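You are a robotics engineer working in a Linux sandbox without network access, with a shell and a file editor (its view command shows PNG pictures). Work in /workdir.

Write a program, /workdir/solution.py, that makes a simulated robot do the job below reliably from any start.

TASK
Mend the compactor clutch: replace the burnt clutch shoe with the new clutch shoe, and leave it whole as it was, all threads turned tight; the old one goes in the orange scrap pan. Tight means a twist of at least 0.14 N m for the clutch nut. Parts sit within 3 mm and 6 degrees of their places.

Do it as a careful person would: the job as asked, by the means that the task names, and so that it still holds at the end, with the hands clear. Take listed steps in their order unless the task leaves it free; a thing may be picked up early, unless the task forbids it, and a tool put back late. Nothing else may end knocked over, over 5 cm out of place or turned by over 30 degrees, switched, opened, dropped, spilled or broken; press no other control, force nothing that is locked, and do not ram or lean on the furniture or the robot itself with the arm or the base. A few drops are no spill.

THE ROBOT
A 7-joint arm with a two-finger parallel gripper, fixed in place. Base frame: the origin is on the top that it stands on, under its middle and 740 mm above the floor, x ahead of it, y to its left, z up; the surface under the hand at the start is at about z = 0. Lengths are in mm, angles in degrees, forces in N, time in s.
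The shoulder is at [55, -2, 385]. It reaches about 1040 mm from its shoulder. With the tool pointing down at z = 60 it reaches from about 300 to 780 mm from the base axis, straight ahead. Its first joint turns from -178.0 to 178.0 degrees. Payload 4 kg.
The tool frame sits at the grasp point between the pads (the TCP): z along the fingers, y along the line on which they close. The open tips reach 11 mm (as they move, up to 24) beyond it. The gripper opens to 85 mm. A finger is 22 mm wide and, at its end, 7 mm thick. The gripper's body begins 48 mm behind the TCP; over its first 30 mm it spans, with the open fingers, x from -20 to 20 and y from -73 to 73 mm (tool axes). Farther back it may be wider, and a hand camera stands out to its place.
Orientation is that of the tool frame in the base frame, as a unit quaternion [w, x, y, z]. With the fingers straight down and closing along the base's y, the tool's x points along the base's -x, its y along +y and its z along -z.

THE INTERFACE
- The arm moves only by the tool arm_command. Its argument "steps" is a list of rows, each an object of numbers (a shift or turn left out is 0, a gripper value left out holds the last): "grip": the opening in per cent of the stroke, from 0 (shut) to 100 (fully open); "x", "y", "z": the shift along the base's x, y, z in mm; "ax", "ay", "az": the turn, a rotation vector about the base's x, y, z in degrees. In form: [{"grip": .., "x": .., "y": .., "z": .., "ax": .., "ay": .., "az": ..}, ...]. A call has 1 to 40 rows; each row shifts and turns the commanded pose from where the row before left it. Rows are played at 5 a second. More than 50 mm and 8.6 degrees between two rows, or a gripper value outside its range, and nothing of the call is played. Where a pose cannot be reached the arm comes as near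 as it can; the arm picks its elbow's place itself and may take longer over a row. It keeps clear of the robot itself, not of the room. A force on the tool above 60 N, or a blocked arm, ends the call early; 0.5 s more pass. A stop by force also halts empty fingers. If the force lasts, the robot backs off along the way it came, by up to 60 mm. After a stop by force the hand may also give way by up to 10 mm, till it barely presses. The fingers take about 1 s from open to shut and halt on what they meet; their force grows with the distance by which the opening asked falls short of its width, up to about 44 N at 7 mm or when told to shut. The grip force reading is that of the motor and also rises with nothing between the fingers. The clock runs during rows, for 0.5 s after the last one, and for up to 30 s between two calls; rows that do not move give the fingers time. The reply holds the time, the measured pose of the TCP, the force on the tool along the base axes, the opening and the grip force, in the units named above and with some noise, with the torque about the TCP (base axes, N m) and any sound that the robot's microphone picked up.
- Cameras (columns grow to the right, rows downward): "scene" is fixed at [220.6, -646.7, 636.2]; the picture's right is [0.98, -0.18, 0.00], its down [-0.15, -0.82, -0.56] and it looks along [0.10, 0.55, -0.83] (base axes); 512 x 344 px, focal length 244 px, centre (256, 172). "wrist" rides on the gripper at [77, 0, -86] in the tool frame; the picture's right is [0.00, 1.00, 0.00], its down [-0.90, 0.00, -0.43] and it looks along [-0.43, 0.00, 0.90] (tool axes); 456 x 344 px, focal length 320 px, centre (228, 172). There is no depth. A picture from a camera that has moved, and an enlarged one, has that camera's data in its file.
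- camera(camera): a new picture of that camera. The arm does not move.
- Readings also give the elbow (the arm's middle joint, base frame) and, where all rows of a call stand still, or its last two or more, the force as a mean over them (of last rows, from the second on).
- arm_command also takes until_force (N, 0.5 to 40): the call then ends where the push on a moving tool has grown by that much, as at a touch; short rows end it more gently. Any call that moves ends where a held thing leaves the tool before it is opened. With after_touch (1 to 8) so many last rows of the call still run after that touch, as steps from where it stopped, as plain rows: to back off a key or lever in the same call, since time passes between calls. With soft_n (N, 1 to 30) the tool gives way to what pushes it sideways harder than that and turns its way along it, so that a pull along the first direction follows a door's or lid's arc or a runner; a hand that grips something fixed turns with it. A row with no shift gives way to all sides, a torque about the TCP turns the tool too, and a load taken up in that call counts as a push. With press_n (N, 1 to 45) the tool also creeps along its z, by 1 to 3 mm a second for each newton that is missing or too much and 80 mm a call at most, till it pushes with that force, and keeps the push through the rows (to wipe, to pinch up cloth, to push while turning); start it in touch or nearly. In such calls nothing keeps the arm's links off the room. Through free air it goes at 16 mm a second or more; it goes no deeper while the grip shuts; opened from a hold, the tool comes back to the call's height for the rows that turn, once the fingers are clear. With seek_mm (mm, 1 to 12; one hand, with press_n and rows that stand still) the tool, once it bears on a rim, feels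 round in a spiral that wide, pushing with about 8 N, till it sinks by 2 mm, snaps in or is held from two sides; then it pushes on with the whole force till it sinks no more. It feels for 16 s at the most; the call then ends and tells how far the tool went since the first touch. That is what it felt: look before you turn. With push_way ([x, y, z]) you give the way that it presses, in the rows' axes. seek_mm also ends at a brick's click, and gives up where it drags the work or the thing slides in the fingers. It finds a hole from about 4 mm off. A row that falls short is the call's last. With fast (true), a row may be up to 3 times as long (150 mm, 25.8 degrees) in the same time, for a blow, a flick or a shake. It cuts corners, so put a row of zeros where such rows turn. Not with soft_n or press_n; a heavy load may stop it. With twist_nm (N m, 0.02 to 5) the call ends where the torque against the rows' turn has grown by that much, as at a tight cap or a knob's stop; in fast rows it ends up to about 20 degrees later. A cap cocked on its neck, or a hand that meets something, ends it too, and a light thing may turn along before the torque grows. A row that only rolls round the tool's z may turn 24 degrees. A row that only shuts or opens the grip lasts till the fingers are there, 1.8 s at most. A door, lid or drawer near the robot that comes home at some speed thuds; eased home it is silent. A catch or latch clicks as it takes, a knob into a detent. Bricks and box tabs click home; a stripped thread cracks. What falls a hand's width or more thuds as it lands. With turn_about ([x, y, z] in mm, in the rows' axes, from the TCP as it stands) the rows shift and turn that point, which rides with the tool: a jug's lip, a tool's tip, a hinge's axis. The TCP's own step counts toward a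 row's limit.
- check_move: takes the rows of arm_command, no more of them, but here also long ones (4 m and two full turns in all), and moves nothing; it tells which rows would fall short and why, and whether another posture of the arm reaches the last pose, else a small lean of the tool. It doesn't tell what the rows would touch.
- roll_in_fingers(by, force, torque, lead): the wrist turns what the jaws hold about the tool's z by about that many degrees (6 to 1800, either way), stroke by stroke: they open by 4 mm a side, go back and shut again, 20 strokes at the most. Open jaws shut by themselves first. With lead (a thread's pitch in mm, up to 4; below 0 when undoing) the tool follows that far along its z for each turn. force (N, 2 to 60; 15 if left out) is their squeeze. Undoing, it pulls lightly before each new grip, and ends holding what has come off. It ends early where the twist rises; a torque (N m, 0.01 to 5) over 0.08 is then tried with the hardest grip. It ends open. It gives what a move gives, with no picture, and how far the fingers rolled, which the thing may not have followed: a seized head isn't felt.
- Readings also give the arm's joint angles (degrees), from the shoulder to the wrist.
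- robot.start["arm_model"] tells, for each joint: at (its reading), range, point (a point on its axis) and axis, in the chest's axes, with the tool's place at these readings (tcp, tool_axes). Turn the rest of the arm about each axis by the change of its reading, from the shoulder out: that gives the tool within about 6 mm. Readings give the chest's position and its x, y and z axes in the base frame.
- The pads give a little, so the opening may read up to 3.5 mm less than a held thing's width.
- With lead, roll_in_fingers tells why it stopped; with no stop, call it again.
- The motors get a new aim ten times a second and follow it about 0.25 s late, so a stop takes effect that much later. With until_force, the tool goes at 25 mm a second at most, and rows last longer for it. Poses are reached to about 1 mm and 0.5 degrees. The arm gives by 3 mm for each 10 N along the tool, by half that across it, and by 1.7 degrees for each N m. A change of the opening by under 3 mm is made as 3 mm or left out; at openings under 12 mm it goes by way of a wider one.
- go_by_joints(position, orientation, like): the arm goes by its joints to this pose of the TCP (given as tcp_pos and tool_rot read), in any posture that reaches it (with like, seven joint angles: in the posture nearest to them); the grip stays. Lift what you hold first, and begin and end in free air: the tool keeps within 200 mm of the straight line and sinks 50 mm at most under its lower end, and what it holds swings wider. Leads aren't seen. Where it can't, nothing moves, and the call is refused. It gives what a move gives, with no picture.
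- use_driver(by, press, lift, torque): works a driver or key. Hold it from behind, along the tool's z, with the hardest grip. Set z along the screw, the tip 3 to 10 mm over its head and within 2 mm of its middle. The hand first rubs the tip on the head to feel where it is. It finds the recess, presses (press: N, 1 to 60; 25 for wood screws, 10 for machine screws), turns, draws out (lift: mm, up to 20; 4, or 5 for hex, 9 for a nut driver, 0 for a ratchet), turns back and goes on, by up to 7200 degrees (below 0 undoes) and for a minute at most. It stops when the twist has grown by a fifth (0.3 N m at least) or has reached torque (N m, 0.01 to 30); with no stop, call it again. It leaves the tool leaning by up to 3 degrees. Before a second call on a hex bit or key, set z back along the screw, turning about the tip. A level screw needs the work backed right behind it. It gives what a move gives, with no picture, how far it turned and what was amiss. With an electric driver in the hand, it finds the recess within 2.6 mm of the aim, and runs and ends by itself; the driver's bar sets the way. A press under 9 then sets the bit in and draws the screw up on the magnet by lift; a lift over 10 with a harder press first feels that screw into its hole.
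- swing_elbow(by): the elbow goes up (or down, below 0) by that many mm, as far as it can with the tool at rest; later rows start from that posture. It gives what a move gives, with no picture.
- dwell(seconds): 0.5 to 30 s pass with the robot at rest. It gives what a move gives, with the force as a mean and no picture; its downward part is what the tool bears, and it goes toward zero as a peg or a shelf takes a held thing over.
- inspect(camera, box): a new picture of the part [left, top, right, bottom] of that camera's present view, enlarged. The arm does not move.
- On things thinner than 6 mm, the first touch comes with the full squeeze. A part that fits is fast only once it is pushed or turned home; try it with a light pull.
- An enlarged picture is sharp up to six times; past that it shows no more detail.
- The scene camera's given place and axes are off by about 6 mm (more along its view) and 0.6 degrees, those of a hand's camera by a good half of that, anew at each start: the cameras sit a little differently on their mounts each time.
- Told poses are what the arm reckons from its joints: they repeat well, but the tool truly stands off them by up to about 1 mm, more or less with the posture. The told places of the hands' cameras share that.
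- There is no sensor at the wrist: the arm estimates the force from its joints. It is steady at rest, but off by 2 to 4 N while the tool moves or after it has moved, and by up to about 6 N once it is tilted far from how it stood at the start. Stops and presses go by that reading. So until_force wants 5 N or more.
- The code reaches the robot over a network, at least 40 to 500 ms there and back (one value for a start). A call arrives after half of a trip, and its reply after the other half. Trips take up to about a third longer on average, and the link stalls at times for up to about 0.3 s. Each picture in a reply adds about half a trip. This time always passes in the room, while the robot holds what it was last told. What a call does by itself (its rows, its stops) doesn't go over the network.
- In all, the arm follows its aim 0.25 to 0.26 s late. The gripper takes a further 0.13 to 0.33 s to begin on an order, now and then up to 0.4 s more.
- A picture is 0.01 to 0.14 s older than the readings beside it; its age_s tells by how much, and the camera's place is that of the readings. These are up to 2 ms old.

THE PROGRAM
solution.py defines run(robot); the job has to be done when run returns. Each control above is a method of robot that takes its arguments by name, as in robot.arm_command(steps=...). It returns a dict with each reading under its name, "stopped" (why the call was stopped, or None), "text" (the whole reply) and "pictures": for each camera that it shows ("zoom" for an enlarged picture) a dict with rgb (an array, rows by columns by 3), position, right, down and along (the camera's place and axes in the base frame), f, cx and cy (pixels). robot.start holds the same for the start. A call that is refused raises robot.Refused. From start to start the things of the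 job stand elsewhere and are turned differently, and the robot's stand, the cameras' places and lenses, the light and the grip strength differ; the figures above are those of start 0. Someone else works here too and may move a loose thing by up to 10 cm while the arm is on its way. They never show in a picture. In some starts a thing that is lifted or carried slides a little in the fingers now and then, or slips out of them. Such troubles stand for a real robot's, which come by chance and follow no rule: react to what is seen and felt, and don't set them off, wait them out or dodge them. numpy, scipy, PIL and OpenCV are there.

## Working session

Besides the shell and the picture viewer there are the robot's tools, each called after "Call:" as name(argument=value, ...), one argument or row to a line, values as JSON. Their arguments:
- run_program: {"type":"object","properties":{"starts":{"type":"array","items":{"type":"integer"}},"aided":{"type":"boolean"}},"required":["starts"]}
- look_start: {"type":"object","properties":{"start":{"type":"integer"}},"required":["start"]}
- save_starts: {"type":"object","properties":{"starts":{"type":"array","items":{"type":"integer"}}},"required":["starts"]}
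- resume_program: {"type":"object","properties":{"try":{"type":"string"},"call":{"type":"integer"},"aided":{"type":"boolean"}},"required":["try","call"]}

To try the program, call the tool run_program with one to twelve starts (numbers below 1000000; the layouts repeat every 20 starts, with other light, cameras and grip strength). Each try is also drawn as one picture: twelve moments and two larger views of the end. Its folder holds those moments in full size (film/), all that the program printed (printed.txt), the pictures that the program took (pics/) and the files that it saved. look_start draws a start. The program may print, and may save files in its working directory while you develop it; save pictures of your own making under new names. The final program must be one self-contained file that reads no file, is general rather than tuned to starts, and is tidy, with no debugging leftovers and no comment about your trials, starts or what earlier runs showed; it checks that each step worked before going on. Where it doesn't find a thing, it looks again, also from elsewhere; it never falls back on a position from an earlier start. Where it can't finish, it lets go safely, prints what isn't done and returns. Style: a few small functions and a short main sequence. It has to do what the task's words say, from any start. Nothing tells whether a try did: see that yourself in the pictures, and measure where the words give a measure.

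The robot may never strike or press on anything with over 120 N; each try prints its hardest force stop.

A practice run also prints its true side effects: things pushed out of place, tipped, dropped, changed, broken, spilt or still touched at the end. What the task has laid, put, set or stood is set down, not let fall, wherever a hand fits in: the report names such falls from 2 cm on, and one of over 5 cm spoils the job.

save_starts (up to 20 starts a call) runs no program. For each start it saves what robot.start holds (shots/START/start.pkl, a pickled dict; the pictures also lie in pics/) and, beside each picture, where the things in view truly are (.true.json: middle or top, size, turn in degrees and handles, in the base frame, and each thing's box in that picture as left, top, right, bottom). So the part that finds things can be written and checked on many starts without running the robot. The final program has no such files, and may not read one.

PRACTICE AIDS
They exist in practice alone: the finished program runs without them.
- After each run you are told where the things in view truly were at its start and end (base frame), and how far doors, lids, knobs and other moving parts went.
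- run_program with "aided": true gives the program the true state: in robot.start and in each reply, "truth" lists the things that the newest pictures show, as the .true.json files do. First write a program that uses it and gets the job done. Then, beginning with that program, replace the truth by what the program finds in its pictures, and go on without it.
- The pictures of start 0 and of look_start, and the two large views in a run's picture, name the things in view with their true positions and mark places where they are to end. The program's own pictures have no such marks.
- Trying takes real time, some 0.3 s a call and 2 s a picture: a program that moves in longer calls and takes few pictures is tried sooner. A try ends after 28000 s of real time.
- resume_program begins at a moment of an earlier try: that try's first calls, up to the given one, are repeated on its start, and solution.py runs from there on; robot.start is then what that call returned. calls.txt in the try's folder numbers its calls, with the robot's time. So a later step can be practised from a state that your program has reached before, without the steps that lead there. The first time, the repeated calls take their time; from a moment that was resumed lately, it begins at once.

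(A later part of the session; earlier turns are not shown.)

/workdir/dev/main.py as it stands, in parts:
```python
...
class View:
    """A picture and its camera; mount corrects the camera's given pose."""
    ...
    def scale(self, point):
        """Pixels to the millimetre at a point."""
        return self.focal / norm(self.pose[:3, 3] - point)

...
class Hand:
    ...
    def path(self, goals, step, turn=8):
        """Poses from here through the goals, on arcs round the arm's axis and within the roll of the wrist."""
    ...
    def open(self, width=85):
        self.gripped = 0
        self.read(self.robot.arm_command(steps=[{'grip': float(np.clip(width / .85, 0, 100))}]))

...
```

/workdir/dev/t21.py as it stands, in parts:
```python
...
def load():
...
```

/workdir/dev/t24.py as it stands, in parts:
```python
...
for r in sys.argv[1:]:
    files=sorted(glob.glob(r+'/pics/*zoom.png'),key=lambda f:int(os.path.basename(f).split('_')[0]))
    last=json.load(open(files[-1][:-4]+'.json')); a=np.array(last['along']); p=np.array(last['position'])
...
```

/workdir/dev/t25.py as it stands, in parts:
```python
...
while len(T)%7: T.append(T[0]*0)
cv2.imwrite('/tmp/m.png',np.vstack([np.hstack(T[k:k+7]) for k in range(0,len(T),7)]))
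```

Call:
run_program(
  starts=[71,72,75,76,77,79,80,81,84,86,93,98],
  aided=true,
)

```text
start 71: the program ran to its end; ended at 885 s after 334 calls; force stops 0; side effects: none; picture: runs/044_start71/film.png
truly, at the start (base frame, mm): clutch shoe middle [605.0, 32.0, 9.0], turned 56.0 degrees; clutch drum middle [500.0, 190.0, 71.0], turned 0.0 degrees; thick clutch washer middle [500.0, 190.0, 100.0], turned 0.0 degrees; clutch nut middle [500.0, 190.0, 109.0], turned 0.0 degrees; orange scrap pan top [730.0, 210.0, 4.0], turned 0.0 degrees; orange scrap pan middle [730.0, 210.0, 15.0], turned 0.0 degrees
truly, at the end (base frame, mm): clutch drum middle [500.0, 190.0, 71.0], turned 30.0 degrees; thick clutch washer middle [500.0, 190.0, 100.0], turned 3.0 degrees; clutch nut middle [500.0, 190.0, 109.0], turned 119.0 degrees; burnt clutch shoe middle [706.0, 213.0, 13.0], turned 150.0 degrees; orange scrap pan top [733.0, 210.0, 4.0], turned 1.0 degrees; clutch leaflet middle [537.0, 405.0, 133.0], turned -1.0 degrees; orange scrap pan middle [733.0, 210.0, 15.0], turned 1.0 degrees
#84 SLIP z=157; #85 found drum +3 t0; #115 SLIP z=159; #116 found keeper plate +3 t10; #198 SLIP z=72; #239 tumble 0.89; #199 found keeper plate +40 t19; #296 washer hold [-1.  -0.  -3.1] y-0 t0.0 True cpu 36

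start 72: the program ran to its end; ended at 838 s after 272 calls; force stops 0; side effects: none; picture: runs/044_start72/film.png
truly, at the start (base frame, mm): clutch shoe middle [251.0, -240.0, 9.0], turned 115.0 degrees; clutch drum middle [255.0, -452.0, 71.0], turned 135.0 degrees; thick clutch washer middle [255.0, -452.0, 100.0], turned 135.0 degrees; clutch nut middle [255.0, -452.0, 109.0], turned 135.0 degrees; orange scrap pan top [78.0, -304.0, 4.0], turned 135.0 degrees; orange scrap pan middle [78.0, -304.0, 15.0], turned 135.0 degrees
truly, at the end (base frame, mm): clutch drum middle [255.0, -453.0, 71.0], turned 135.0 degrees; thick clutch washer middle [255.0, -453.0, 100.0], turned 135.0 degrees; clutch nut middle [255.0, -452.0, 109.0], turned 42.0 degrees; burnt clutch shoe middle [75.0, -308.0, 13.0], turned -106.0 degrees; orange scrap pan top [78.0, -304.0, 4.0], turned 135.0 degrees; clutch leaflet middle [5.0, -579.0, 133.0], turned 139.0 degrees; orange scrap pan middle [78.0, -304.0, 15.0], turned 135.0 degrees
#134 new shoe grip w28 o40 t0 c4.0; #214 drum hold [-0.6 -0.3 -5.3] y0 t0.0 True; #255 nut hold [ 0.4 -1.2 -3.7] y-0 t0.0 True cpu 25

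start 75: the program ran to its end; ended at 747 s after 251 calls; force stops 0; side effects: none; picture: runs/044_start75/film.png
truly, at the start (base frame, mm): clutch shoe middle [586.0, 61.0, 9.0], turned 57.0 degrees; clutch drum middle [500.0, 190.0, 71.0], turned 0.0 degrees; thick clutch washer middle [500.0, 190.0, 100.0], turned 0.0 degrees; clutch nut middle [500.0, 190.0, 109.0], turned 0.0 degrees; orange scrap pan top [730.0, 210.0, 4.0], turned 0.0 degrees
truly, at the end (base frame, mm): clutch drum middle [500.0, 190.0, 71.0], turned 0.0 degrees; thick clutch washer middle [501.0, 190.0, 100.0], turned 0.0 degrees; clutch nut middle [500.0, 190.0, 109.0], turned 122.0 degrees; burnt clutch shoe middle [704.0, 206.0, 13.0], turned -150.0 degrees; orange scrap pan top [730.0, 210.0, 4.0], turned 0.0 degrees; clutch leaflet middle [417.0, 425.0, 133.0], turned 9.0 degrees; orange scrap pan middle [730.0, 210.0, 15.0], turned 0.0 degrees
 cpu 24

start 76: the program ran to its end; ended at 836 s after 306 calls; force stops 0; side effects: none; picture: runs/044_start76/film.png
truly, at the start (base frame, mm): clutch shoe middle [307.0, -210.0, 9.0], turned -145.0 degrees; clutch drum middle [219.0, -417.0, 71.0], turned 135.0 degrees; thick clutch washer middle [219.0, -417.0, 100.0], turned 135.0 degrees; clutch nut middle [219.0, -417.0, 109.0], turned 135.0 degrees; orange scrap pan top [42.0, -269.0, 4.0], turned 135.0 degrees
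truly, at the end (base frame, mm): clutch drum middle [219.0, -417.0, 71.0], turned 134.0 degrees; thick clutch washer middle [219.0, -418.0, 100.0], turned 75.0 degrees; clutch nut middle [219.0, -417.0, 109.0], turned 23.0 degrees; burnt clutch shoe middle [39.0, -275.0, 13.0], turned -105.0 degrees; orange scrap pan top [42.0, -269.0, 4.0], turned 135.0 degrees; orange scrap pan middle [42.0, -269.0, 15.0], turned 135.0 degrees
keeper plate: the keeper plate has moved
#168 found keeper plate +5 t0; #174 keeper plate grip w32 o44 t20 c7.0; #191 keeper plate lower 3.0; #249 SLIP z=74; #250 found washer +4 t0; #268 washer hold [-0.6  1.  -3.3] y0 t0.0 True cpu 31

start 77: the program ran to its end; ended at 821 s after 251 calls; force stops 0; side effects: none; picture: runs/044_start77/film.png
truly, at the start (base frame, mm): clutch shoe middle [509.0, 357.0, 9.0], turned 158.0 degrees; clutch drum middle [290.0, 417.0, 71.0], turned 45.0 degrees; thick clutch washer middle [290.0, 417.0, 100.0], turned 45.0 degrees; clutch nut middle [290.0, 417.0, 109.0], turned 45.0 degrees; orange scrap pan top [438.0, 594.0, 4.0], turned 45.0 degrees; clutch leaflet middle [156.0, 592.0, 133.0], turned 39.0 degrees
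truly, at the end (base frame, mm): clutch drum middle [290.0, 418.0, 71.0], turned 45.0 degrees; thick clutch washer middle [290.0, 418.0, 100.0], turned 45.0 degrees; clutch nut middle [290.0, 417.0, 109.0], turned 158.0 degrees; burnt clutch shoe middle [425.0, 576.0, 13.0], turned -165.0 degrees; orange scrap pan top [438.0, 594.0, 4.0], turned 45.0 degrees; clutch leaflet middle [156.0, 592.0, 133.0], turned 39.0 degrees; orange scrap pan middle [438.0, 594.0, 15.0], turned 45.0 degrees
#53 nut hold [-1.4 -0.2 -3.2] y-0 t0.0 True; #213 washer hold [-1.4  1.2 -2.6] y0 t0.0 True cpu 23

start 79: the program ran to its end; ended at 817 s after 253 calls; force stops 0; side effects: none; picture: runs/044_start79/film.png
truly, at the start (base frame, mm): clutch shoe middle [668.0, -140.0, 9.0], turned -35.0 degrees; clutch drum middle [500.0, 90.0, 71.0], turned 0.0 degrees; thick clutch washer middle [500.0, 90.0, 100.0], turned 0.0 degrees; clutch nut middle [500.0, 90.0, 109.0], turned 0.0 degrees; orange scrap pan top [730.0, 110.0, 4.0], turned 0.0 degrees; clutch leaflet middle [412.0, 298.0, 133.0], turned -6.0 degrees
truly, at the end (base frame, mm): clutch drum middle [500.0, 90.0, 71.0], turned 4.0 degrees; thick clutch washer middle [501.0, 91.0, 100.0], turned 0.0 degrees; clutch nut middle [500.0, 90.0, 109.0], turned 123.0 degrees; burnt clutch shoe middle [730.0, 112.0, 13.0], turned 120.0 degrees; orange scrap pan top [730.0, 110.0, 4.0], turned 0.0 degrees; clutch leaflet middle [412.0, 298.0, 133.0], turned -6.0 degrees; orange scrap pan middle [730.0, 110.0, 15.0], turned 0.0 degrees
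#88 drum hold [ 0.1  0.4 -3.7] y0 t0.0 True; #173 keeper plate hold [-0.   0.8 -4.4] y-0 t0.0 True cpu 24

start 80: the program ran to its end; ended at 771 s after 251 calls; force stops 0; side effects: none; picture: runs/044_start80/film.png
truly, at the start (base frame, mm): clutch shoe middle [386.0, -422.0, 9.0], turned -71.0 degrees; clutch drum middle [219.0, -488.0, 71.0], turned 135.0 degrees; thick clutch washer middle [219.0, -488.0, 100.0], turned 135.0 degrees; clutch nut middle [219.0, -488.0, 109.0], turned 135.0 degrees; orange scrap pan top [294.0, -303.0, 4.0], turned 135.0 degrees; orange scrap pan middle [294.0, -303.0, 15.0], turned 135.0 degrees; clutch leaflet middle [62.0, -672.0, 133.0], turned 122.0 degrees
truly, at the end (base frame, mm): clutch drum middle [219.0, -488.0, 71.0], turned 135.0 degrees; thick clutch washer middle [219.0, -489.0, 100.0], turned 134.0 degrees; clutch nut middle [219.0, -488.0, 109.0], turned 99.0 degrees; burnt clutch shoe middle [291.0, -310.0, 13.0], turned -105.0 degrees; orange scrap pan top [294.0, -303.0, 4.0], turned 135.0 degrees; clutch leaflet middle [62.0, -672.0, 133.0], turned 122.0 degrees; orange scrap pan middle [294.0, -303.0, 15.0], turned 135.0 degrees
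#53 nut hold [ 0.8  0.4 -3.3] y-1 t0.0 True cpu 23

start 81: the program ran to its end; ended at 786 s after 256 calls; force stops 0; side effects: none; picture: runs/044_start81/film.png
truly, at the start (base frame, mm): clutch shoe middle [526.0, 129.0, 9.0], turned -94.0 degrees; clutch drum middle [450.0, 240.0, 71.0], turned 0.0 degrees; thick clutch washer middle [450.0, 240.0, 100.0], turned 0.0 degrees; clutch nut middle [450.0, 240.0, 109.0], turned 0.0 degrees; orange scrap pan top [680.0, 260.0, 4.0], turned 0.0 degrees; clutch leaflet middle [417.0, 475.0, 133.0], turned 9.0 degrees
truly, at the end (base frame, mm): clutch drum middle [450.0, 240.0, 71.0], turned -1.0 degrees; thick clutch washer middle [451.0, 240.0, 100.0], turned 0.0 degrees; clutch nut middle [450.0, 240.0, 109.0], turned -128.0 degrees; burnt clutch shoe middle [684.0, 262.0, 13.0], turned 120.0 degrees; orange scrap pan top [680.0, 260.0, 4.0], turned 0.0 degrees; clutch leaflet middle [417.0, 475.0, 133.0], turned 9.0 degrees; orange scrap pan middle [680.0, 260.0, 15.0], turned 0.0 degrees
drum: the drum has moved
#179 found drum +3 t0 cpu 24

start 84: the program ran to its end; ended at 798 s after 251 calls; force stops 0; side effects: none; picture: runs/044_start84/film.png
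truly, at the start (base frame, mm): clutch shoe middle [558.0, 488.0, 9.0], turned -45.0 degrees; clutch drum middle [290.0, 417.0, 71.0], turned 45.0 degrees; thick clutch washer middle [290.0, 417.0, 100.0], turned 45.0 degrees; clutch nut middle [290.0, 417.0, 109.0], turned 45.0 degrees; orange scrap pan top [438.0, 594.0, 4.0], turned 45.0 degrees; clutch leaflet middle [70.0, 570.0, 133.0], turned 48.0 degrees
truly, at the end (base frame, mm): clutch drum middle [290.0, 417.0, 71.0], turned 44.0 degrees; thick clutch washer middle [290.0, 418.0, 100.0], turned 45.0 degrees; clutch nut middle [290.0, 417.0, 109.0], turned 171.0 degrees; burnt clutch shoe middle [420.0, 578.0, 13.0], turned -165.0 degrees; orange scrap pan top [438.0, 594.0, 4.0], turned 45.0 degrees; clutch leaflet middle [70.0, 570.0, 133.0], turned 48.0 degrees; orange scrap pan middle [438.0, 594.0, 15.0], turned 45.0 degrees
 cpu 23

start 86: the program ran to its end; ended at 740 s after 252 calls; force stops 0; side effects: none; picture: runs/044_start86/film.png
truly, at the start (base frame, mm): clutch shoe middle [265.0, -300.0, 9.0], turned -86.0 degrees; clutch drum middle [290.0, -488.0, 71.0], turned 135.0 degrees; thick clutch washer middle [290.0, -488.0, 100.0], turned 135.0 degrees; clutch nut middle [290.0, -488.0, 109.0], turned 135.0 degrees; orange scrap pan top [113.0, -339.0, 4.0], turned 135.0 degrees; clutch leaflet middle [64.0, -566.0, 133.0], turned 133.0 degrees; orange scrap pan middle [113.0, -339.0, 15.0], turned 135.0 degrees
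truly, at the end (base frame, mm): clutch drum middle [290.0, -488.0, 71.0], turned 137.0 degrees; thick clutch washer middle [290.0, -489.0, 100.0], turned 135.0 degrees; clutch nut middle [290.0, -488.0, 109.0], turned 48.0 degrees; burnt clutch shoe middle [110.0, -344.0, 13.0], turned -105.0 degrees; orange scrap pan top [113.0, -339.0, 4.0], turned 135.0 degrees; clutch leaflet middle [64.0, -566.0, 133.0], turned 133.0 degrees; orange scrap pan middle [113.0, -339.0, 15.0], turned 135.0 degrees
#88 drum hold [ 0.6 -0.3 -6.8] y-0 t0.0 True cpu 24

start 93: the program ran to its end; ended at 833 s after 267 calls; force stops 0; side effects: none; picture: runs/044_start93/film.png
truly, at the start (base frame, mm): clutch shoe middle [268.0, -210.0, 9.0], turned 98.0 degrees; clutch drum middle [255.0, -382.0, 71.0], turned 135.0 degrees; thick clutch washer middle [255.0, -382.0, 100.0], turned 135.0 degrees; clutch nut middle [255.0, -382.0, 109.0], turned 135.0 degrees; orange scrap pan top [78.0, -233.0, 4.0], turned 135.0 degrees; clutch leaflet middle [37.0, -495.0, 133.0], turned 131.0 degrees; orange scrap pan middle [78.0, -233.0, 15.0], turned 135.0 degrees
truly, at the end (base frame, mm): clutch drum middle [255.0, -382.0, 71.0], turned 136.0 degrees; thick clutch washer middle [255.0, -382.0, 100.0], turned 135.0 degrees; clutch nut middle [255.0, -382.0, 109.0], turned -16.0 degrees; burnt clutch shoe middle [93.0, -256.0, 13.0], turned -75.0 degrees; clutch leaflet middle [37.0, -495.0, 133.0], turned 131.0 degrees; orange scrap pan middle [78.0, -233.0, 15.0], turned 135.0 degrees
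#125 burnt shoe hold [-0.5  0.2 -2.1] y0 t3.9 True; #171 SLIP z=158; #172 found keeper plate +3 t0 cpu 23

start 98: the program ran to its end; ended at 854 s after 300 calls; force stops 0; side effects: none; picture: runs/044_start98/film.png
truly, at the start (base frame, mm): clutch shoe middle [194.0, -239.0, 9.0], turned -79.0 degrees; clutch drum middle [184.0, -382.0, 71.0], turned 135.0 degrees; thick clutch washer middle [184.0, -382.0, 100.0], turned 135.0 degrees; clutch nut middle [184.0, -382.0, 109.0], turned 135.0 degrees; orange scrap pan top [7.0, -233.0, 4.0], turned 135.0 degrees
truly, at the end (base frame, mm): clutch drum middle [184.0, -382.0, 71.0], turned 135.0 degrees; thick clutch washer middle [184.0, -382.0, 100.0], turned 42.0 degrees; clutch nut middle [184.0, -382.0, 109.0], turned 9.0 degrees; burnt clutch shoe middle [-6.0, -247.0, 13.0], turned -105.0 degrees; orange scrap pan top [7.0, -233.0, 4.0], turned 135.0 degrees; clutch leaflet middle [65.0, -567.0, 133.0], turned 131.0 degrees; orange scrap pan middle [7.0, -233.0, 15.0], turned 135.0 degrees
keeper plate: the keeper plate has moved
#67 SLIP z=155; #68 found washer +3 t0; #173 found keeper plate +4 t0; #188 SLIP z=70; #189 found keeper plate +4 t0; #248 SLIP z=154; #249 found washer +3 t0 cpu 29
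```

```bash
cd /workdir; for r in runs/044_*; do awk '/^insert nut/{f=1;s=""} f&&/lowered gap/{s=""} f&&/arm_/{match($0,/[0-9.]+\] roll=-?[0-9]+/); s=s" | "substr($0,RSTART,RLENGTH)} f&&/roll t/{print s; f=0}' $r/log.txt; done; cp dev/main.py solution.py; cp dev/main.py dev/main_v5.py; python -c "import solution"; diff dev/main_v4.py solution.py | grep -c '^[<>]'; md5sum solution.py
```

```text
 | 141.3] roll=-90 | 141.3] roll=-90 | 141.3] roll=-90
 | 144.7] roll=30 | 144.8] roll=30 | 145.0] roll=30
 | 140.6] roll=-104 | 140.7] roll=-104 | 140.7] roll=-104
 | 140.9] roll=15 | 140.9] roll=14 | 140.9] roll=15
 | 140.4] roll=-104 | 140.4] roll=-104 | 140.4] roll=-104
 | 141.4] roll=-90 | 141.5] roll=-90 | 141.5] roll=-90
 | 140.5] roll=-150 | 140.6] roll=-150 | 140.5] roll=-150
 | 140.7] roll=-120 | 140.7] roll=-120 | 140.7] roll=-120
 | 138.9] roll=-89 | 139.0] roll=-89 | 138.9] roll=-89
 | 140.9] roll=30 | 141.0] roll=30 | 141.0] roll=30
 | 141.8] roll=-30 | 141.8] roll=-30 | 141.8] roll=-30
 | 141.1] roll=-1 | 141.1] roll=-1 | 141.1] roll=-1
55
63f253e8bbd96e47781926cd04176eaf  solution.py
```

Call:
run_program(
  starts=[2010,2011,2012,2013,2014,2015,2016,2017,2018,2019],
)

```text
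start 2010: the program ran to its end; ended at 1012 s after 328 calls; force stops 0; side effects: none; picture: runs/045_start2010/film.png
truly, at the start (base frame, mm): clutch shoe middle [456.0, 283.0, 9.0], turned 67.0 degrees; clutch drum middle [500.0, 190.0, 71.0], turned 0.0 degrees; thick clutch washer middle [500.0, 190.0, 100.0], turned 0.0 degrees; clutch nut middle [500.0, 190.0, 109.0], turned 0.0 degrees; orange scrap pan top [730.0, 210.0, 4.0], turned 0.0 degrees
truly, at the end (base frame, mm): clutch drum middle [499.0, 190.0, 71.0], turned 1.0 degrees; thick clutch washer middle [500.0, 190.0, 100.0], turned 44.0 degrees; clutch nut middle [500.0, 190.0, 109.0], turned 120.0 degrees; burnt clutch shoe middle [705.0, 212.0, 13.0], turned 150.0 degrees; orange scrap pan top [730.0, 210.0, 4.0], turned 0.0 degrees; clutch leaflet middle [567.0, 429.0, 133.0], turned 1.0 degrees; orange scrap pan middle [730.0, 210.0, 15.0], turned 0.0 degrees
washer: it slipped out of the fingers
new shoe: something is in the way of the fingers
nut: it slipped out of the fingers
The clutch has its new shoe, the nut is tight and the burnt shoe is in the pan.

start 2011: the program ran to its end; ended at 809 s after 251 calls; force stops 0; side effects: none; picture: runs/045_start2011/film.png
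truly, at the start (base frame, mm): clutch shoe middle [605.0, 32.0, 9.0], turned 56.0 degrees; clutch drum middle [500.0, 190.0, 71.0], turned 0.0 degrees; thick clutch washer middle [500.0, 190.0, 100.0], turned 0.0 degrees; clutch nut middle [500.0, 190.0, 109.0], turned 0.0 degrees; orange scrap pan top [730.0, 210.0, 4.0], turned 0.0 degrees; clutch leaflet middle [537.0, 406.0, 133.0], turned -1.0 degrees; orange scrap pan middle [730.0, 210.0, 15.0], turned 0.0 degrees
truly, at the end (base frame, mm): clutch drum middle [500.0, 191.0, 71.0], turned 1.0 degrees; thick clutch washer middle [500.0, 190.0, 100.0], turned 1.0 degrees; clutch nut middle [500.0, 190.0, 109.0], turned 119.0 degrees; burnt clutch shoe middle [703.0, 211.0, 13.0], turned 150.0 degrees; orange scrap pan top [730.0, 210.0, 4.0], turned 0.0 degrees; clutch leaflet middle [537.0, 406.0, 133.0], turned -1.0 degrees; orange scrap pan middle [730.0, 210.0, 15.0], turned 0.0 degrees
The clutch has its new shoe, the nut is tight and the burnt shoe is in the pan.

start 2012: the program ran to its end; ended at 784 s after 272 calls; force stops 0; side effects: none; picture: runs/045_start2012/film.png
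truly, at the start (base frame, mm): clutch shoe middle [251.0, -240.0, 9.0], turned 115.0 degrees; clutch drum middle [255.0, -452.0, 71.0], turned 135.0 degrees; thick clutch washer middle [255.0, -452.0, 100.0], turned 135.0 degrees; clutch nut middle [255.0, -452.0, 109.0], turned 135.0 degrees; orange scrap pan top [78.0, -304.0, 4.0], turned 135.0 degrees
truly, at the end (base frame, mm): clutch drum middle [255.0, -453.0, 71.0], turned 135.0 degrees; thick clutch washer middle [255.0, -453.0, 100.0], turned 135.0 degrees; clutch nut middle [255.0, -452.0, 109.0], turned 27.0 degrees; burnt clutch shoe middle [76.0, -307.0, 13.0], turned -105.0 degrees; orange scrap pan top [78.0, -304.0, 4.0], turned 135.0 degrees; orange scrap pan middle [78.0, -304.0, 15.0], turned 135.0 degrees
The clutch has its new shoe, the nut is tight and the burnt shoe is in the pan.

start 2013: the program ran to its end; ended at 754 s after 251 calls; force stops 0; side effects: none; picture: runs/045_start2013/film.png
truly, at the start (base frame, mm): clutch shoe middle [268.0, -210.0, 9.0], turned 98.0 degrees; clutch drum middle [255.0, -382.0, 71.0], turned 135.0 degrees; thick clutch washer middle [255.0, -382.0, 100.0], turned 135.0 degrees; orange scrap pan top [78.0, -233.0, 4.0], turned 135.0 degrees
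truly, at the end (base frame, mm): clutch drum middle [254.0, -382.0, 71.0], turned 136.0 degrees; thick clutch washer middle [255.0, -382.0, 100.0], turned 137.0 degrees; clutch nut middle [255.0, -382.0, 109.0], turned 19.0 degrees; burnt clutch shoe middle [93.0, -254.0, 13.0], turned -75.0 degrees; orange scrap pan top [78.0, -233.0, 4.0], turned 135.0 degrees; clutch leaflet middle [37.0, -495.0, 133.0], turned 131.0 degrees; orange scrap pan middle [78.0, -233.0, 15.0], turned 135.0 degrees
The clutch has its new shoe, the nut is tight and the burnt shoe is in the pan.

start 2014: the program ran to its end; ended at 808 s after 251 calls; force stops 0; side effects: none; picture: runs/045_start2014/film.png
truly, at the start (base frame, mm): clutch shoe middle [330.0, -229.0, 9.0], turned 41.0 degrees; clutch drum middle [255.0, -382.0, 71.0], turned 135.0 degrees; thick clutch washer middle [255.0, -382.0, 100.0], turned 135.0 degrees; orange scrap pan top [78.0, -233.0, 4.0], turned 135.0 degrees
truly, at the end (base frame, mm): clutch drum middle [255.0, -382.0, 71.0], turned 135.0 degrees; thick clutch washer middle [255.0, -383.0, 100.0], turned 135.0 degrees; clutch nut middle [255.0, -382.0, 109.0], turned 19.0 degrees; burnt clutch shoe middle [95.0, -255.0, 13.0], turned -75.0 degrees; orange scrap pan top [78.0, -233.0, 4.0], turned 135.0 degrees; clutch leaflet middle [101.0, -561.0, 133.0], turned 135.0 degrees; orange scrap pan middle [78.0, -233.0, 15.0], turned 135.0 degrees
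The clutch has its new shoe, the nut is tight and the burnt shoe is in the pan.

start 2015: the program ran to its end; ended at 791 s after 286 calls; force stops 0; side effects: none; picture: runs/045_start2015/film.png
truly, at the start (base frame, mm): clutch shoe middle [586.0, 61.0, 9.0], turned 57.0 degrees; clutch drum middle [500.0, 190.0, 71.0], turned 0.0 degrees; thick clutch washer middle [500.0, 190.0, 100.0], turned 0.0 degrees; clutch nut middle [500.0, 190.0, 109.0], turned 0.0 degrees; orange scrap pan top [730.0, 210.0, 4.0], turned 0.0 degrees; clutch leaflet middle [417.0, 425.0, 133.0], turned 9.0 degrees
truly, at the end (base frame, mm): clutch drum middle [499.0, 190.0, 71.0], turned 0.0 degrees; thick clutch washer middle [500.0, 190.0, 100.0], turned 40.0 degrees; clutch nut middle [500.0, 190.0, 109.0], turned 121.0 degrees; burnt clutch shoe middle [704.0, 210.0, 13.0], turned 150.0 degrees; orange scrap pan top [730.0, 210.0, 4.0], turned 0.0 degrees; clutch leaflet middle [417.0, 425.0, 133.0], turned 9.0 degrees; orange scrap pan middle [730.0, 210.0, 15.0], turned 0.0 degrees
washer: it slipped out of the fingers
washer: it slipped out of the fingers
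The clutch has its new shoe, the nut is tight and the burnt shoe is in the pan.

start 2016: the program ran to its end; ended at 743 s after 262 calls; force stops 0; side effects: none; picture: runs/045_start2016/film.png
truly, at the start (base frame, mm): clutch shoe middle [307.0, -210.0, 9.0], turned -145.0 degrees; clutch drum middle [219.0, -417.0, 71.0], turned 135.0 degrees; thick clutch washer middle [219.0, -417.0, 100.0], turned 135.0 degrees; clutch nut middle [219.0, -417.0, 109.0], turned 135.0 degrees; orange scrap pan top [42.0, -269.0, 4.0], turned 135.0 degrees; orange scrap pan middle [42.0, -269.0, 15.0], turned 135.0 degrees; clutch leaflet middle [-37.0, -552.0, 133.0], turned 129.0 degrees
truly, at the end (base frame, mm): clutch drum middle [220.0, -418.0, 71.0], turned 135.0 degrees; thick clutch washer middle [220.0, -418.0, 100.0], turned 132.0 degrees; clutch nut middle [219.0, -417.0, 109.0], turned 25.0 degrees; burnt clutch shoe middle [41.0, -272.0, 13.0], turned -105.0 degrees; orange scrap pan top [42.0, -269.0, 4.0], turned 135.0 degrees; clutch leaflet middle [-37.0, -552.0, 133.0], turned 129.0 degrees; orange scrap pan middle [42.0, -269.0, 15.0], turned 135.0 degrees
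new shoe: the new shoe has moved
The clutch has its new shoe, the nut is tight and the burnt shoe is in the pan.

start 2017: the program ran to its end; ended at 743 s after 251 calls; force stops 0; side effects: none; picture: runs/045_start2017/film.png
truly, at the start (base frame, mm): clutch shoe middle [509.0, 357.0, 9.0], turned 158.0 degrees; clutch drum middle [290.0, 417.0, 71.0], turned 45.0 degrees; thick clutch washer middle [290.0, 417.0, 100.0], turned 45.0 degrees; clutch nut middle [290.0, 417.0, 109.0], turned 45.0 degrees; orange scrap pan top [438.0, 594.0, 4.0], turned 45.0 degrees; clutch leaflet middle [156.0, 592.0, 133.0], turned 39.0 degrees
truly, at the end (base frame, mm): clutch drum middle [290.0, 418.0, 71.0], turned 45.0 degrees; thick clutch washer middle [291.0, 418.0, 100.0], turned 45.0 degrees; clutch nut middle [290.0, 417.0, 109.0], turned 155.0 degrees; burnt clutch shoe middle [417.0, 579.0, 13.0], turned -165.0 degrees; orange scrap pan top [438.0, 594.0, 4.0], turned 45.0 degrees; clutch leaflet middle [156.0, 592.0, 133.0], turned 39.0 degrees; orange scrap pan middle [438.0, 594.0, 15.0], turned 45.0 degrees
The clutch has its new shoe, the nut is tight and the burnt shoe is in the pan.

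start 2018: the program ran to its end; ended at 800 s after 251 calls; force stops 0; side effects: none; picture: runs/045_start2018/film.png
truly, at the start (base frame, mm): clutch shoe middle [194.0, -239.0, 9.0], turned -79.0 degrees; clutch drum middle [184.0, -382.0, 71.0], turned 135.0 degrees; thick clutch washer middle [184.0, -382.0, 100.0], turned 135.0 degrees; clutch nut middle [184.0, -382.0, 109.0], turned 135.0 degrees; orange scrap pan top [7.0, -233.0, 4.0], turned 135.0 degrees; clutch leaflet middle [65.0, -567.0, 133.0], turned 131.0 degrees
truly, at the end (base frame, mm): clutch drum middle [184.0, -382.0, 71.0], turned 134.0 degrees; thick clutch washer middle [185.0, -382.0, 100.0], turned 135.0 degrees; clutch nut middle [184.0, -382.0, 109.0], turned 21.0 degrees; burnt clutch shoe middle [-4.0, -246.0, 13.0], turned -105.0 degrees; orange scrap pan top [7.0, -233.0, 4.0], turned 135.0 degrees; clutch leaflet middle [65.0, -567.0, 133.0], turned 131.0 degrees; orange scrap pan middle [7.0, -233.0, 15.0], turned 135.0 degrees
The clutch has its new shoe, the nut is tight and the burnt shoe is in the pan.

start 2019: the program ran to its end; ended at 787 s after 273 calls; force stops 0; side effects: none; picture: runs/045_start2019/film.png
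truly, at the start (base frame, mm): clutch shoe middle [668.0, -140.0, 9.0], turned -35.0 degrees; clutch drum middle [500.0, 90.0, 71.0], turned 0.0 degrees; thick clutch washer middle [500.0, 90.0, 100.0], turned 0.0 degrees; clutch nut middle [500.0, 90.0, 109.0], turned 0.0 degrees; orange scrap pan top [730.0, 110.0, 4.0], turned 0.0 degrees; clutch leaflet middle [412.0, 298.0, 133.0], turned -6.0 degrees
truly, at the end (base frame, mm): clutch drum middle [500.0, 91.0, 71.0], turned 1.0 degrees; thick clutch washer middle [501.0, 90.0, 100.0], turned 0.0 degrees; clutch nut middle [500.0, 90.0, 109.0], turned 91.0 degrees; burnt clutch shoe middle [728.0, 113.0, 13.0], turned 120.0 degrees; orange scrap pan top [730.0, 110.0, 4.0], turned 0.0 degrees; clutch leaflet middle [412.0, 298.0, 133.0], turned -6.0 degrees; orange scrap pan middle [730.0, 110.0, 15.0], turned 0.0 degrees
burnt shoe: the scrap pan has moved
nut: the nut has moved
The clutch has its new shoe, the nut is tight and the burnt shoe is in the pan.
```

```bash
cd /workdir; md5sum solution.py; cat > dev/t26.py <<'E'
"""For each run: the shoe just fitted, the keeper just fitted, and the nut at the end (found by order, from the end)."""
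import sys,glob,os,json,numpy as np,cv2
from main import *
tiles=[]
def aim(f,z):
    v=View(dict(json.load(open(f[:-4]+'.json')),rgb=np.zeros((344,456,3))))
    ray=v.pose[:3,:3]@np.r_[(v.size/2-v.centre)/v.focal,1]
    return (v.pose[:3,3]+ray*(z-v.pose[2,3])/ray[2])[:2],v
for r in sys.argv[1:]:
    files=sorted(glob.glob(r+'/pics/*zoom.png'),key=lambda f:int(os.path.basename(f).split('_')[0]))
    c,_=aim(files[-1],109); shoe=keeper=None
    for f in files[20:]:
        at,v=aim(f,53); half=172/v.scale(np.r_[at,53])
        if 30<norm(at-c)<55 and 230<v.pose[2,3]<252 and 44<half<56: shoe=f
        at,v=aim(f,69); half=172/v.scale(np.r_[at,69])
        if norm(at-c)<8 and 230<v.pose[2,3]<252 and 55<half<66: keeper=f
    t=np.vstack([cv2.resize(cv2.imread(f),(240,181),interpolation=cv2.INTER_AREA) if f else np.zeros((181,240,3),np.uint8) for f in (shoe,keeper,files[-1])])
    cv2.putText(t,r.split('start')[1],(4,18),0,.6,(0,255,255),2); tiles.append(t)
cv2.imwrite('/tmp/m.png',np.vstack([np.hstack(tiles[k:k+5]) for k in range(0,len(tiles),5)]))
E
cd dev; python t26.py ../runs/045_start20*
```

```text
63f253e8bbd96e47781926cd04176eaf  solution.py
```

View /tmp/m.png

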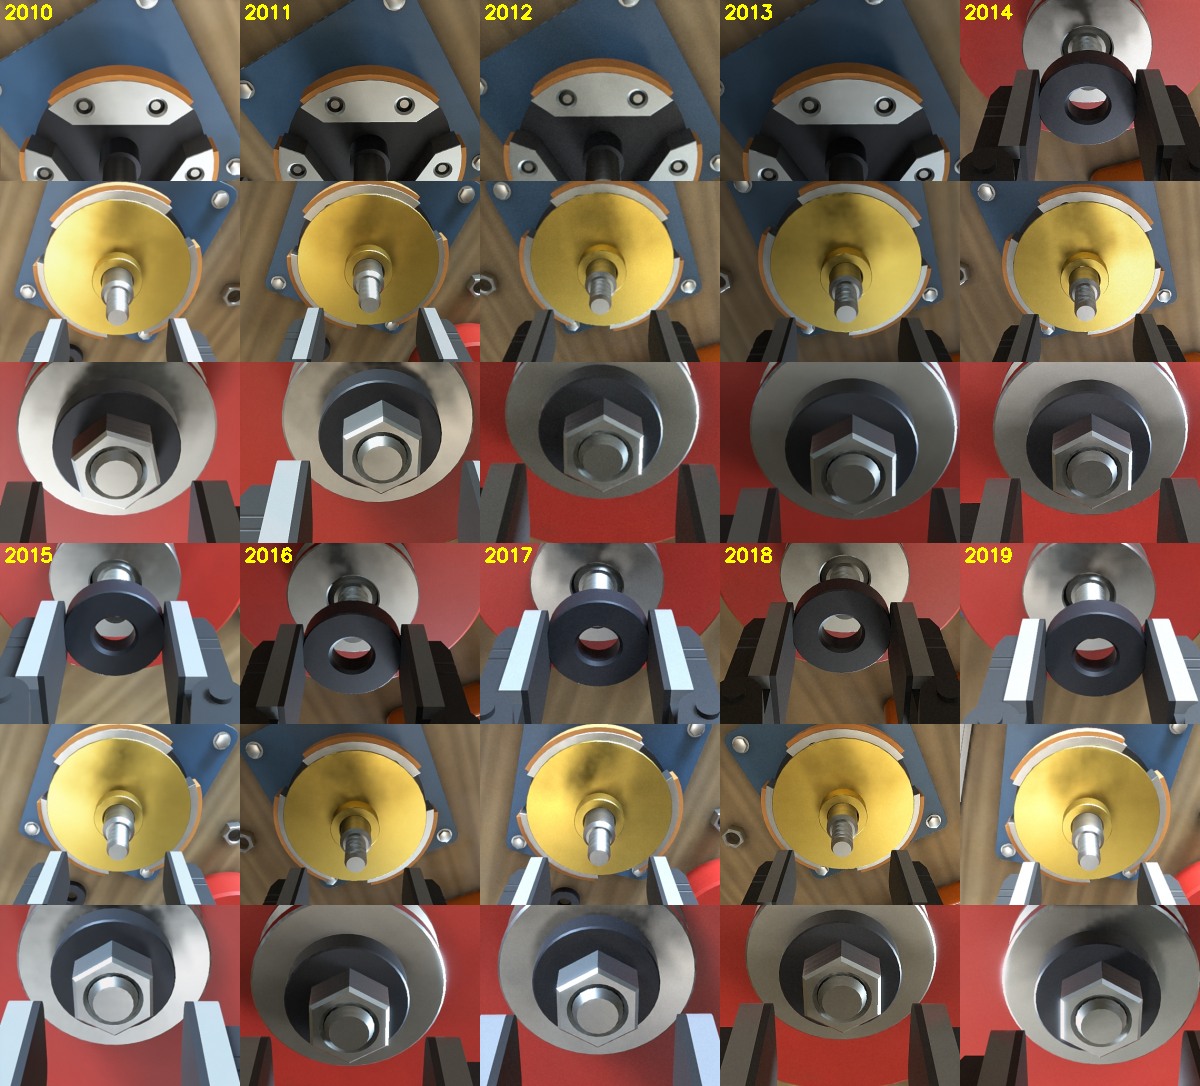

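Call:
run_program(
  starts=[2000,2001,2002,2003,2004,2005,2006,2007,2008,2009],
)

```text
start 2000: the program ran to its end; ended at 792 s after 258 calls; force stops 0; side effects: none; picture: runs/046_start2000/film.png
truly, at the start (base frame, mm): clutch shoe middle [386.0, -422.0, 9.0], turned -71.0 degrees; clutch drum middle [219.0, -488.0, 71.0], turned 135.0 degrees; thick clutch washer middle [219.0, -488.0, 100.0], turned 135.0 degrees; clutch nut middle [219.0, -488.0, 109.0], turned 135.0 degrees; orange scrap pan top [294.0, -303.0, 4.0], turned 135.0 degrees; clutch leaflet middle [62.0, -672.0, 133.0], turned 122.0 degrees
truly, at the end (base frame, mm): clutch drum middle [220.0, -488.0, 71.0], turned 134.0 degrees; thick clutch washer middle [220.0, -488.0, 100.0], turned 134.0 degrees; clutch nut middle [219.0, -488.0, 109.0], turned 27.0 degrees; burnt clutch shoe middle [296.0, -309.0, 13.0], turned -105.0 degrees; orange scrap pan top [294.0, -303.0, 4.0], turned 135.0 degrees; clutch leaflet middle [62.0, -672.0, 133.0], turned 122.0 degrees; orange scrap pan middle [294.0, -303.0, 15.0], turned 135.0 degrees
The clutch has its new shoe, the nut is tight and the burnt shoe is in the pan.

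start 2001: the program ran to its end; ended at 788 s after 249 calls; force stops 0; side effects: none; picture: runs/046_start2001/film.png
truly, at the start (base frame, mm): clutch shoe middle [526.0, 129.0, 9.0], turned -94.0 degrees; clutch drum middle [450.0, 240.0, 71.0], turned 0.0 degrees; orange scrap pan top [680.0, 260.0, 4.0], turned 0.0 degrees; orange scrap pan middle [680.0, 260.0, 15.0], turned 0.0 degrees
truly, at the end (base frame, mm): clutch drum middle [450.0, 241.0, 71.0], turned 0.0 degrees; thick clutch washer middle [451.0, 240.0, 100.0], turned 0.0 degrees; clutch nut middle [450.0, 240.0, 109.0], turned -128.0 degrees; burnt clutch shoe middle [682.0, 264.0, 13.0], turned 120.0 degrees; orange scrap pan top [680.0, 260.0, 4.0], turned 0.0 degrees; clutch leaflet middle [416.0, 476.0, 133.0], turned 9.0 degrees; orange scrap pan middle [680.0, 260.0, 15.0], turned 0.0 degrees
The clutch has its new shoe, the nut is tight and the burnt shoe is in the pan.

start 2002: the program ran to its end; ended at 795 s after 259 calls; force stops 0; side effects: none; picture: runs/046_start2002/film.png
truly, at the start (base frame, mm): clutch shoe middle [415.0, -166.0, 9.0], turned 41.0 degrees; clutch drum middle [325.0, -382.0, 71.0], turned 135.0 degrees; thick clutch washer middle [325.0, -382.0, 100.0], turned 135.0 degrees; clutch nut middle [325.0, -382.0, 109.0], turned 135.0 degrees; orange scrap pan top [148.0, -233.0, 4.0], turned 135.0 degrees; clutch leaflet middle [122.0, -526.0, 133.0], turned 132.0 degrees; orange scrap pan middle [148.0, -233.0, 15.0], turned 135.0 degrees
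truly, at the end (base frame, mm): clutch drum middle [325.0, -381.0, 71.0], turned 135.0 degrees; thick clutch washer middle [325.0, -382.0, 100.0], turned 135.0 degrees; clutch nut middle [325.0, -382.0, 109.0], turned 39.0 degrees; burnt clutch shoe middle [167.0, -256.0, 13.0], turned -75.0 degrees; orange scrap pan top [148.0, -233.0, 4.0], turned 135.0 degrees; clutch leaflet middle [122.0, -526.0, 133.0], turned 132.0 degrees; orange scrap pan middle [148.0, -233.0, 15.0], turned 135.0 degrees
The clutch has its new shoe, the nut is tight and the burnt shoe is in the pan.

start 2003: the program ran to its end; ended at 781 s after 258 calls; force stops 0; side effects: none; picture: runs/046_start2003/film.png
truly, at the start (base frame, mm): clutch shoe middle [198.0, -207.0, 9.0], turned -81.0 degrees; clutch drum middle [184.0, -453.0, 71.0], turned 135.0 degrees; thick clutch washer middle [184.0, -453.0, 100.0], turned 135.0 degrees; clutch nut middle [184.0, -453.0, 109.0], turned 135.0 degrees; orange scrap pan top [7.0, -304.0, 4.0], turned 135.0 degrees; clutch leaflet middle [-21.0, -606.0, 133.0], turned 128.0 degrees; orange scrap pan middle [7.0, -304.0, 15.0], turned 135.0 degrees
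truly, at the end (base frame, mm): clutch drum middle [184.0, -453.0, 71.0], turned 135.0 degrees; thick clutch washer middle [183.0, -453.0, 100.0], turned 134.0 degrees; clutch nut middle [184.0, -453.0, 109.0], turned 35.0 degrees; burnt clutch shoe middle [5.0, -307.0, 13.0], turned -105.0 degrees; orange scrap pan top [7.0, -304.0, 4.0], turned 135.0 degrees; clutch leaflet middle [-21.0, -606.0, 133.0], turned 128.0 degrees; orange scrap pan middle [7.0, -304.0, 15.0], turned 135.0 degrees
The clutch has its new shoe, the nut is tight and the burnt shoe is in the pan.

start 2004: the program ran to its end; ended at 819 s after 294 calls; force stops 0; side effects: none; picture: runs/046_start2004/film.png
truly, at the start (base frame, mm): clutch shoe middle [558.0, 488.0, 9.0], turned -45.0 degrees; clutch drum middle [290.0, 417.0, 71.0], turned 45.0 degrees; thick clutch washer middle [290.0, 417.0, 100.0], turned 45.0 degrees; clutch nut middle [290.0, 417.0, 109.0], turned 45.0 degrees; orange scrap pan top [438.0, 594.0, 4.0], turned 45.0 degrees; orange scrap pan middle [438.0, 594.0, 15.0], turned 45.0 degrees; clutch leaflet middle [70.0, 570.0, 133.0], turned 48.0 degrees
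truly, at the end (base frame, mm): clutch drum middle [290.0, 417.0, 71.0], turned 45.0 degrees; thick clutch washer middle [290.0, 418.0, 100.0], turned 45.0 degrees; clutch nut middle [290.0, 417.0, 109.0], turned -146.0 degrees; burnt clutch shoe middle [420.0, 578.0, 13.0], turned -165.0 degrees; orange scrap pan top [438.0, 594.0, 4.0], turned 45.0 degrees; clutch leaflet middle [70.0, 570.0, 133.0], turned 48.0 degrees; orange scrap pan middle [438.0, 594.0, 15.0], turned 45.0 degrees
nut: it slipped out of the fingers
keeper plate: it slipped out of the fingers
keeper plate: it slipped out of the fingers
The clutch has its new shoe, the nut is tight and the burnt shoe is in the pan.

start 2005: the program ran to its end; ended at 826 s after 256 calls; force stops 0; side effects: none; picture: runs/046_start2005/film.png
truly, at the start (base frame, mm): clutch shoe middle [562.0, -172.0, 9.0], turned -55.0 degrees; clutch drum middle [500.0, -10.0, 71.0], turned 0.0 degrees; thick clutch washer middle [500.0, -10.0, 100.0], turned 0.0 degrees; clutch nut middle [500.0, -10.0, 109.0], turned 0.0 degrees; orange scrap pan top [730.0, 10.0, 4.0], turned 0.0 degrees; clutch leaflet middle [453.0, 248.0, 133.0], turned 7.0 degrees
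truly, at the end (base frame, mm): clutch drum middle [500.0, -10.0, 71.0], turned 0.0 degrees; thick clutch washer middle [501.0, -9.0, 100.0], turned -2.0 degrees; clutch nut middle [500.0, -10.0, 109.0], turned -173.0 degrees; burnt clutch shoe middle [718.0, 16.0, 13.0], turned 119.0 degrees; orange scrap pan top [730.0, 10.0, 4.0], turned 0.0 degrees; clutch leaflet middle [453.0, 248.0, 133.0], turned 7.0 degrees; orange scrap pan middle [730.0, 10.0, 15.0], turned 0.0 degrees
The clutch has its new shoe, the nut is tight and the burnt shoe is in the pan.

start 2006: the program ran to its end; ended at 850 s after 253 calls; force stops 0; side effects: none; picture: runs/046_start2006/film.png
truly, at the start (base frame, mm): clutch shoe middle [265.0, -300.0, 9.0], turned -86.0 degrees; clutch drum middle [290.0, -488.0, 71.0], turned 135.0 degrees; thick clutch washer middle [290.0, -488.0, 100.0], turned 135.0 degrees; clutch nut middle [290.0, -488.0, 109.0], turned 135.0 degrees; orange scrap pan top [113.0, -339.0, 4.0], turned 135.0 degrees; clutch leaflet middle [64.0, -566.0, 133.0], turned 133.0 degrees; orange scrap pan middle [113.0, -339.0, 15.0], turned 135.0 degrees; drive belt box middle [-293.0, -364.0, 35.0], turned 139.0 degrees
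truly, at the end (base frame, mm): clutch drum middle [290.0, -488.0, 71.0], turned 136.0 degrees; thick clutch washer middle [290.0, -489.0, 100.0], turned 136.0 degrees; clutch nut middle [290.0, -488.0, 109.0], turned 45.0 degrees; burnt clutch shoe middle [112.0, -343.0, 13.0], turned -105.0 degrees; orange scrap pan top [113.0, -339.0, 4.0], turned 135.0 degrees; clutch leaflet middle [64.0, -566.0, 133.0], turned 133.0 degrees; orange scrap pan middle [113.0, -339.0, 15.0], turned 135.0 degrees
The clutch has its new shoe, the nut is tight and the burnt shoe is in the pan.

start 2007: the program ran to its end; ended at 804 s after 258 calls; force stops 0; side effects: none; picture: runs/046_start2007/film.png
truly, at the start (base frame, mm): clutch shoe middle [466.0, -132.0, 9.0], turned 28.0 degrees; clutch drum middle [361.0, -346.0, 71.0], turned 135.0 degrees; thick clutch washer middle [361.0, -346.0, 100.0], turned 135.0 degrees; clutch nut middle [361.0, -346.0, 109.0], turned 135.0 degrees; orange scrap pan top [184.0, -198.0, 4.0], turned 135.0 degrees; clutch leaflet middle [184.0, -548.0, 133.0], turned 137.0 degrees; orange scrap pan middle [184.0, -198.0, 15.0], turned 135.0 degrees
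truly, at the end (base frame, mm): clutch drum middle [361.0, -347.0, 71.0], turned 136.0 degrees; thick clutch washer middle [361.0, -347.0, 100.0], turned 136.0 degrees; clutch nut middle [361.0, -346.0, 109.0], turned 31.0 degrees; burnt clutch shoe middle [203.0, -218.0, 13.0], turned -75.0 degrees; orange scrap pan top [184.0, -198.0, 4.0], turned 135.0 degrees; clutch leaflet middle [184.0, -548.0, 133.0], turned 137.0 degrees; orange scrap pan middle [184.0, -198.0, 15.0], turned 135.0 degrees
The clutch has its new shoe, the nut is tight and the burnt shoe is in the pan.

start 2008: the program ran to its end; ended at 820 s after 251 calls; force stops 0; side effects: none; picture: runs/046_start2008/film.png
truly, at the start (base frame, mm): clutch shoe middle [618.0, 81.0, 9.0], turned 95.0 degrees; clutch drum middle [450.0, 240.0, 71.0], turned 0.0 degrees; thick clutch washer middle [450.0, 240.0, 100.0], turned 0.0 degrees; clutch nut middle [450.0, 240.0, 109.0], turned 0.0 degrees; orange scrap pan top [680.0, 260.0, 4.0], turned 0.0 degrees; clutch leaflet middle [532.0, 471.0, 133.0], turned -5.0 degrees; orange scrap pan middle [680.0, 260.0, 15.0], turned 0.0 degrees
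truly, at the end (base frame, mm): clutch drum middle [450.0, 241.0, 71.0], turned 0.0 degrees; thick clutch washer middle [450.0, 241.0, 100.0], turned 0.0 degrees; clutch nut middle [450.0, 240.0, 109.0], turned 122.0 degrees; burnt clutch shoe middle [679.0, 265.0, 13.0], turned 121.0 degrees; orange scrap pan top [680.0, 260.0, 4.0], turned 0.0 degrees; clutch leaflet middle [532.0, 471.0, 133.0], turned -5.0 degrees; orange scrap pan middle [680.0, 260.0, 15.0], turned 0.0 degrees
The clutch has its new shoe, the nut is tight and the burnt shoe is in the pan.

start 2009: the program ran to its end; ended at 761 s after 271 calls; force stops 0; side effects: none; picture: runs/046_start2009/film.png
truly, at the start (base frame, mm): clutch shoe middle [426.0, -126.0, 9.0], turned -156.0 degrees; clutch drum middle [361.0, -346.0, 71.0], turned 135.0 degrees; thick clutch washer middle [361.0, -346.0, 100.0], turned 135.0 degrees; clutch nut middle [361.0, -346.0, 109.0], turned 135.0 degrees; orange scrap pan top [184.0, -198.0, 4.0], turned 135.0 degrees
truly, at the end (base frame, mm): clutch drum middle [361.0, -346.0, 71.0], turned 136.0 degrees; thick clutch washer middle [361.0, -346.0, 100.0], turned 90.0 degrees; clutch nut middle [361.0, -346.0, 109.0], turned 46.0 degrees; burnt clutch shoe middle [203.0, -221.0, 13.0], turned -75.0 degrees; orange scrap pan top [184.0, -198.0, 4.0], turned 135.0 degrees; clutch leaflet middle [134.0, -459.0, 133.0], turned 140.0 degrees; orange scrap pan middle [184.0, -198.0, 15.0], turned 135.0 degrees
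washer: the washer has moved
The clutch has its new shoe, the nut is tight and the burnt shoe is in the pan.
```

```bash
cd /workdir; md5sum solution.py dev/main_v5.py; cat dev/t26.py; ls runs | tail -30
```

```text
63f253e8bbd96e47781926cd04176eaf  solution.py
63f253e8bbd96e47781926cd04176eaf  dev/main_v5.py
"""For each run: the shoe just fitted, the keeper just fitted, and the nut at the end (found by order, from the end)."""
import sys,glob,os,json,numpy as np,cv2
from main import *
tiles=[]
def aim(f,z):
    v=View(dict(json.load(open(f[:-4]+'.json')),rgb=np.zeros((344,456,3))))
    ray=v.pose[:3,:3]@np.r_[(v.size/2-v.centre)/v.focal,1]
    return (v.pose[:3,3]+ray*(z-v.pose[2,3])/ray[2])[:2],v
for r in sys.argv[1:]:
    files=sorted(glob.glob(r+'/pics/*zoom.png'),key=lambda f:int(os.path.basename(f).split('_')[0]))
    c,_=aim(files[-1],109); shoe=keeper=None
    for f in files[20:]:
        at,v=aim(f,53); half=172/v.scale(np.r_[at,53])
        if 30<norm(at-c)<55 and 230<v.pose[2,3]<252 and 44<half<56: shoe=f
        at,v=aim(f,69); half=172/v.scale(np.r_[at,69])
        if norm(at-c)<8 and 230<v.pose[2,3]<252 and 55<half<66: keeper=f
    t=np.vstack([cv2.resize(cv2.imread(f),(240,181),interpolation=cv2.INTER_AREA) if f else np.zeros((181,240,3),np.uint8) for f in (shoe,keeper,files[-1])])
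    cv2.putText(t,r.split('start')[1],(4,18),0,.6,(0,255,255),2); tiles.append(t)
cv2.imwrite('/tmp/m.png',np.vstack([np.hstack(tiles[k:k+5]) for k in range(0,len(tiles),5)]))
044_start75
044_start76
044_start77
044_start79
044_start80
044_start81
044_start84
044_start86
044_start93
044_start98
045_start2010
045_start2011
045_start2012
045_start2013
045_start2014
045_start2015
045_start2016
045_start2017
045_start2018
045_start2019
046_start2000
046_start2001
046_start2002
046_start2003
046_start2004
046_start2005
046_start2006
046_start2007
046_start2008
046_start2009
```

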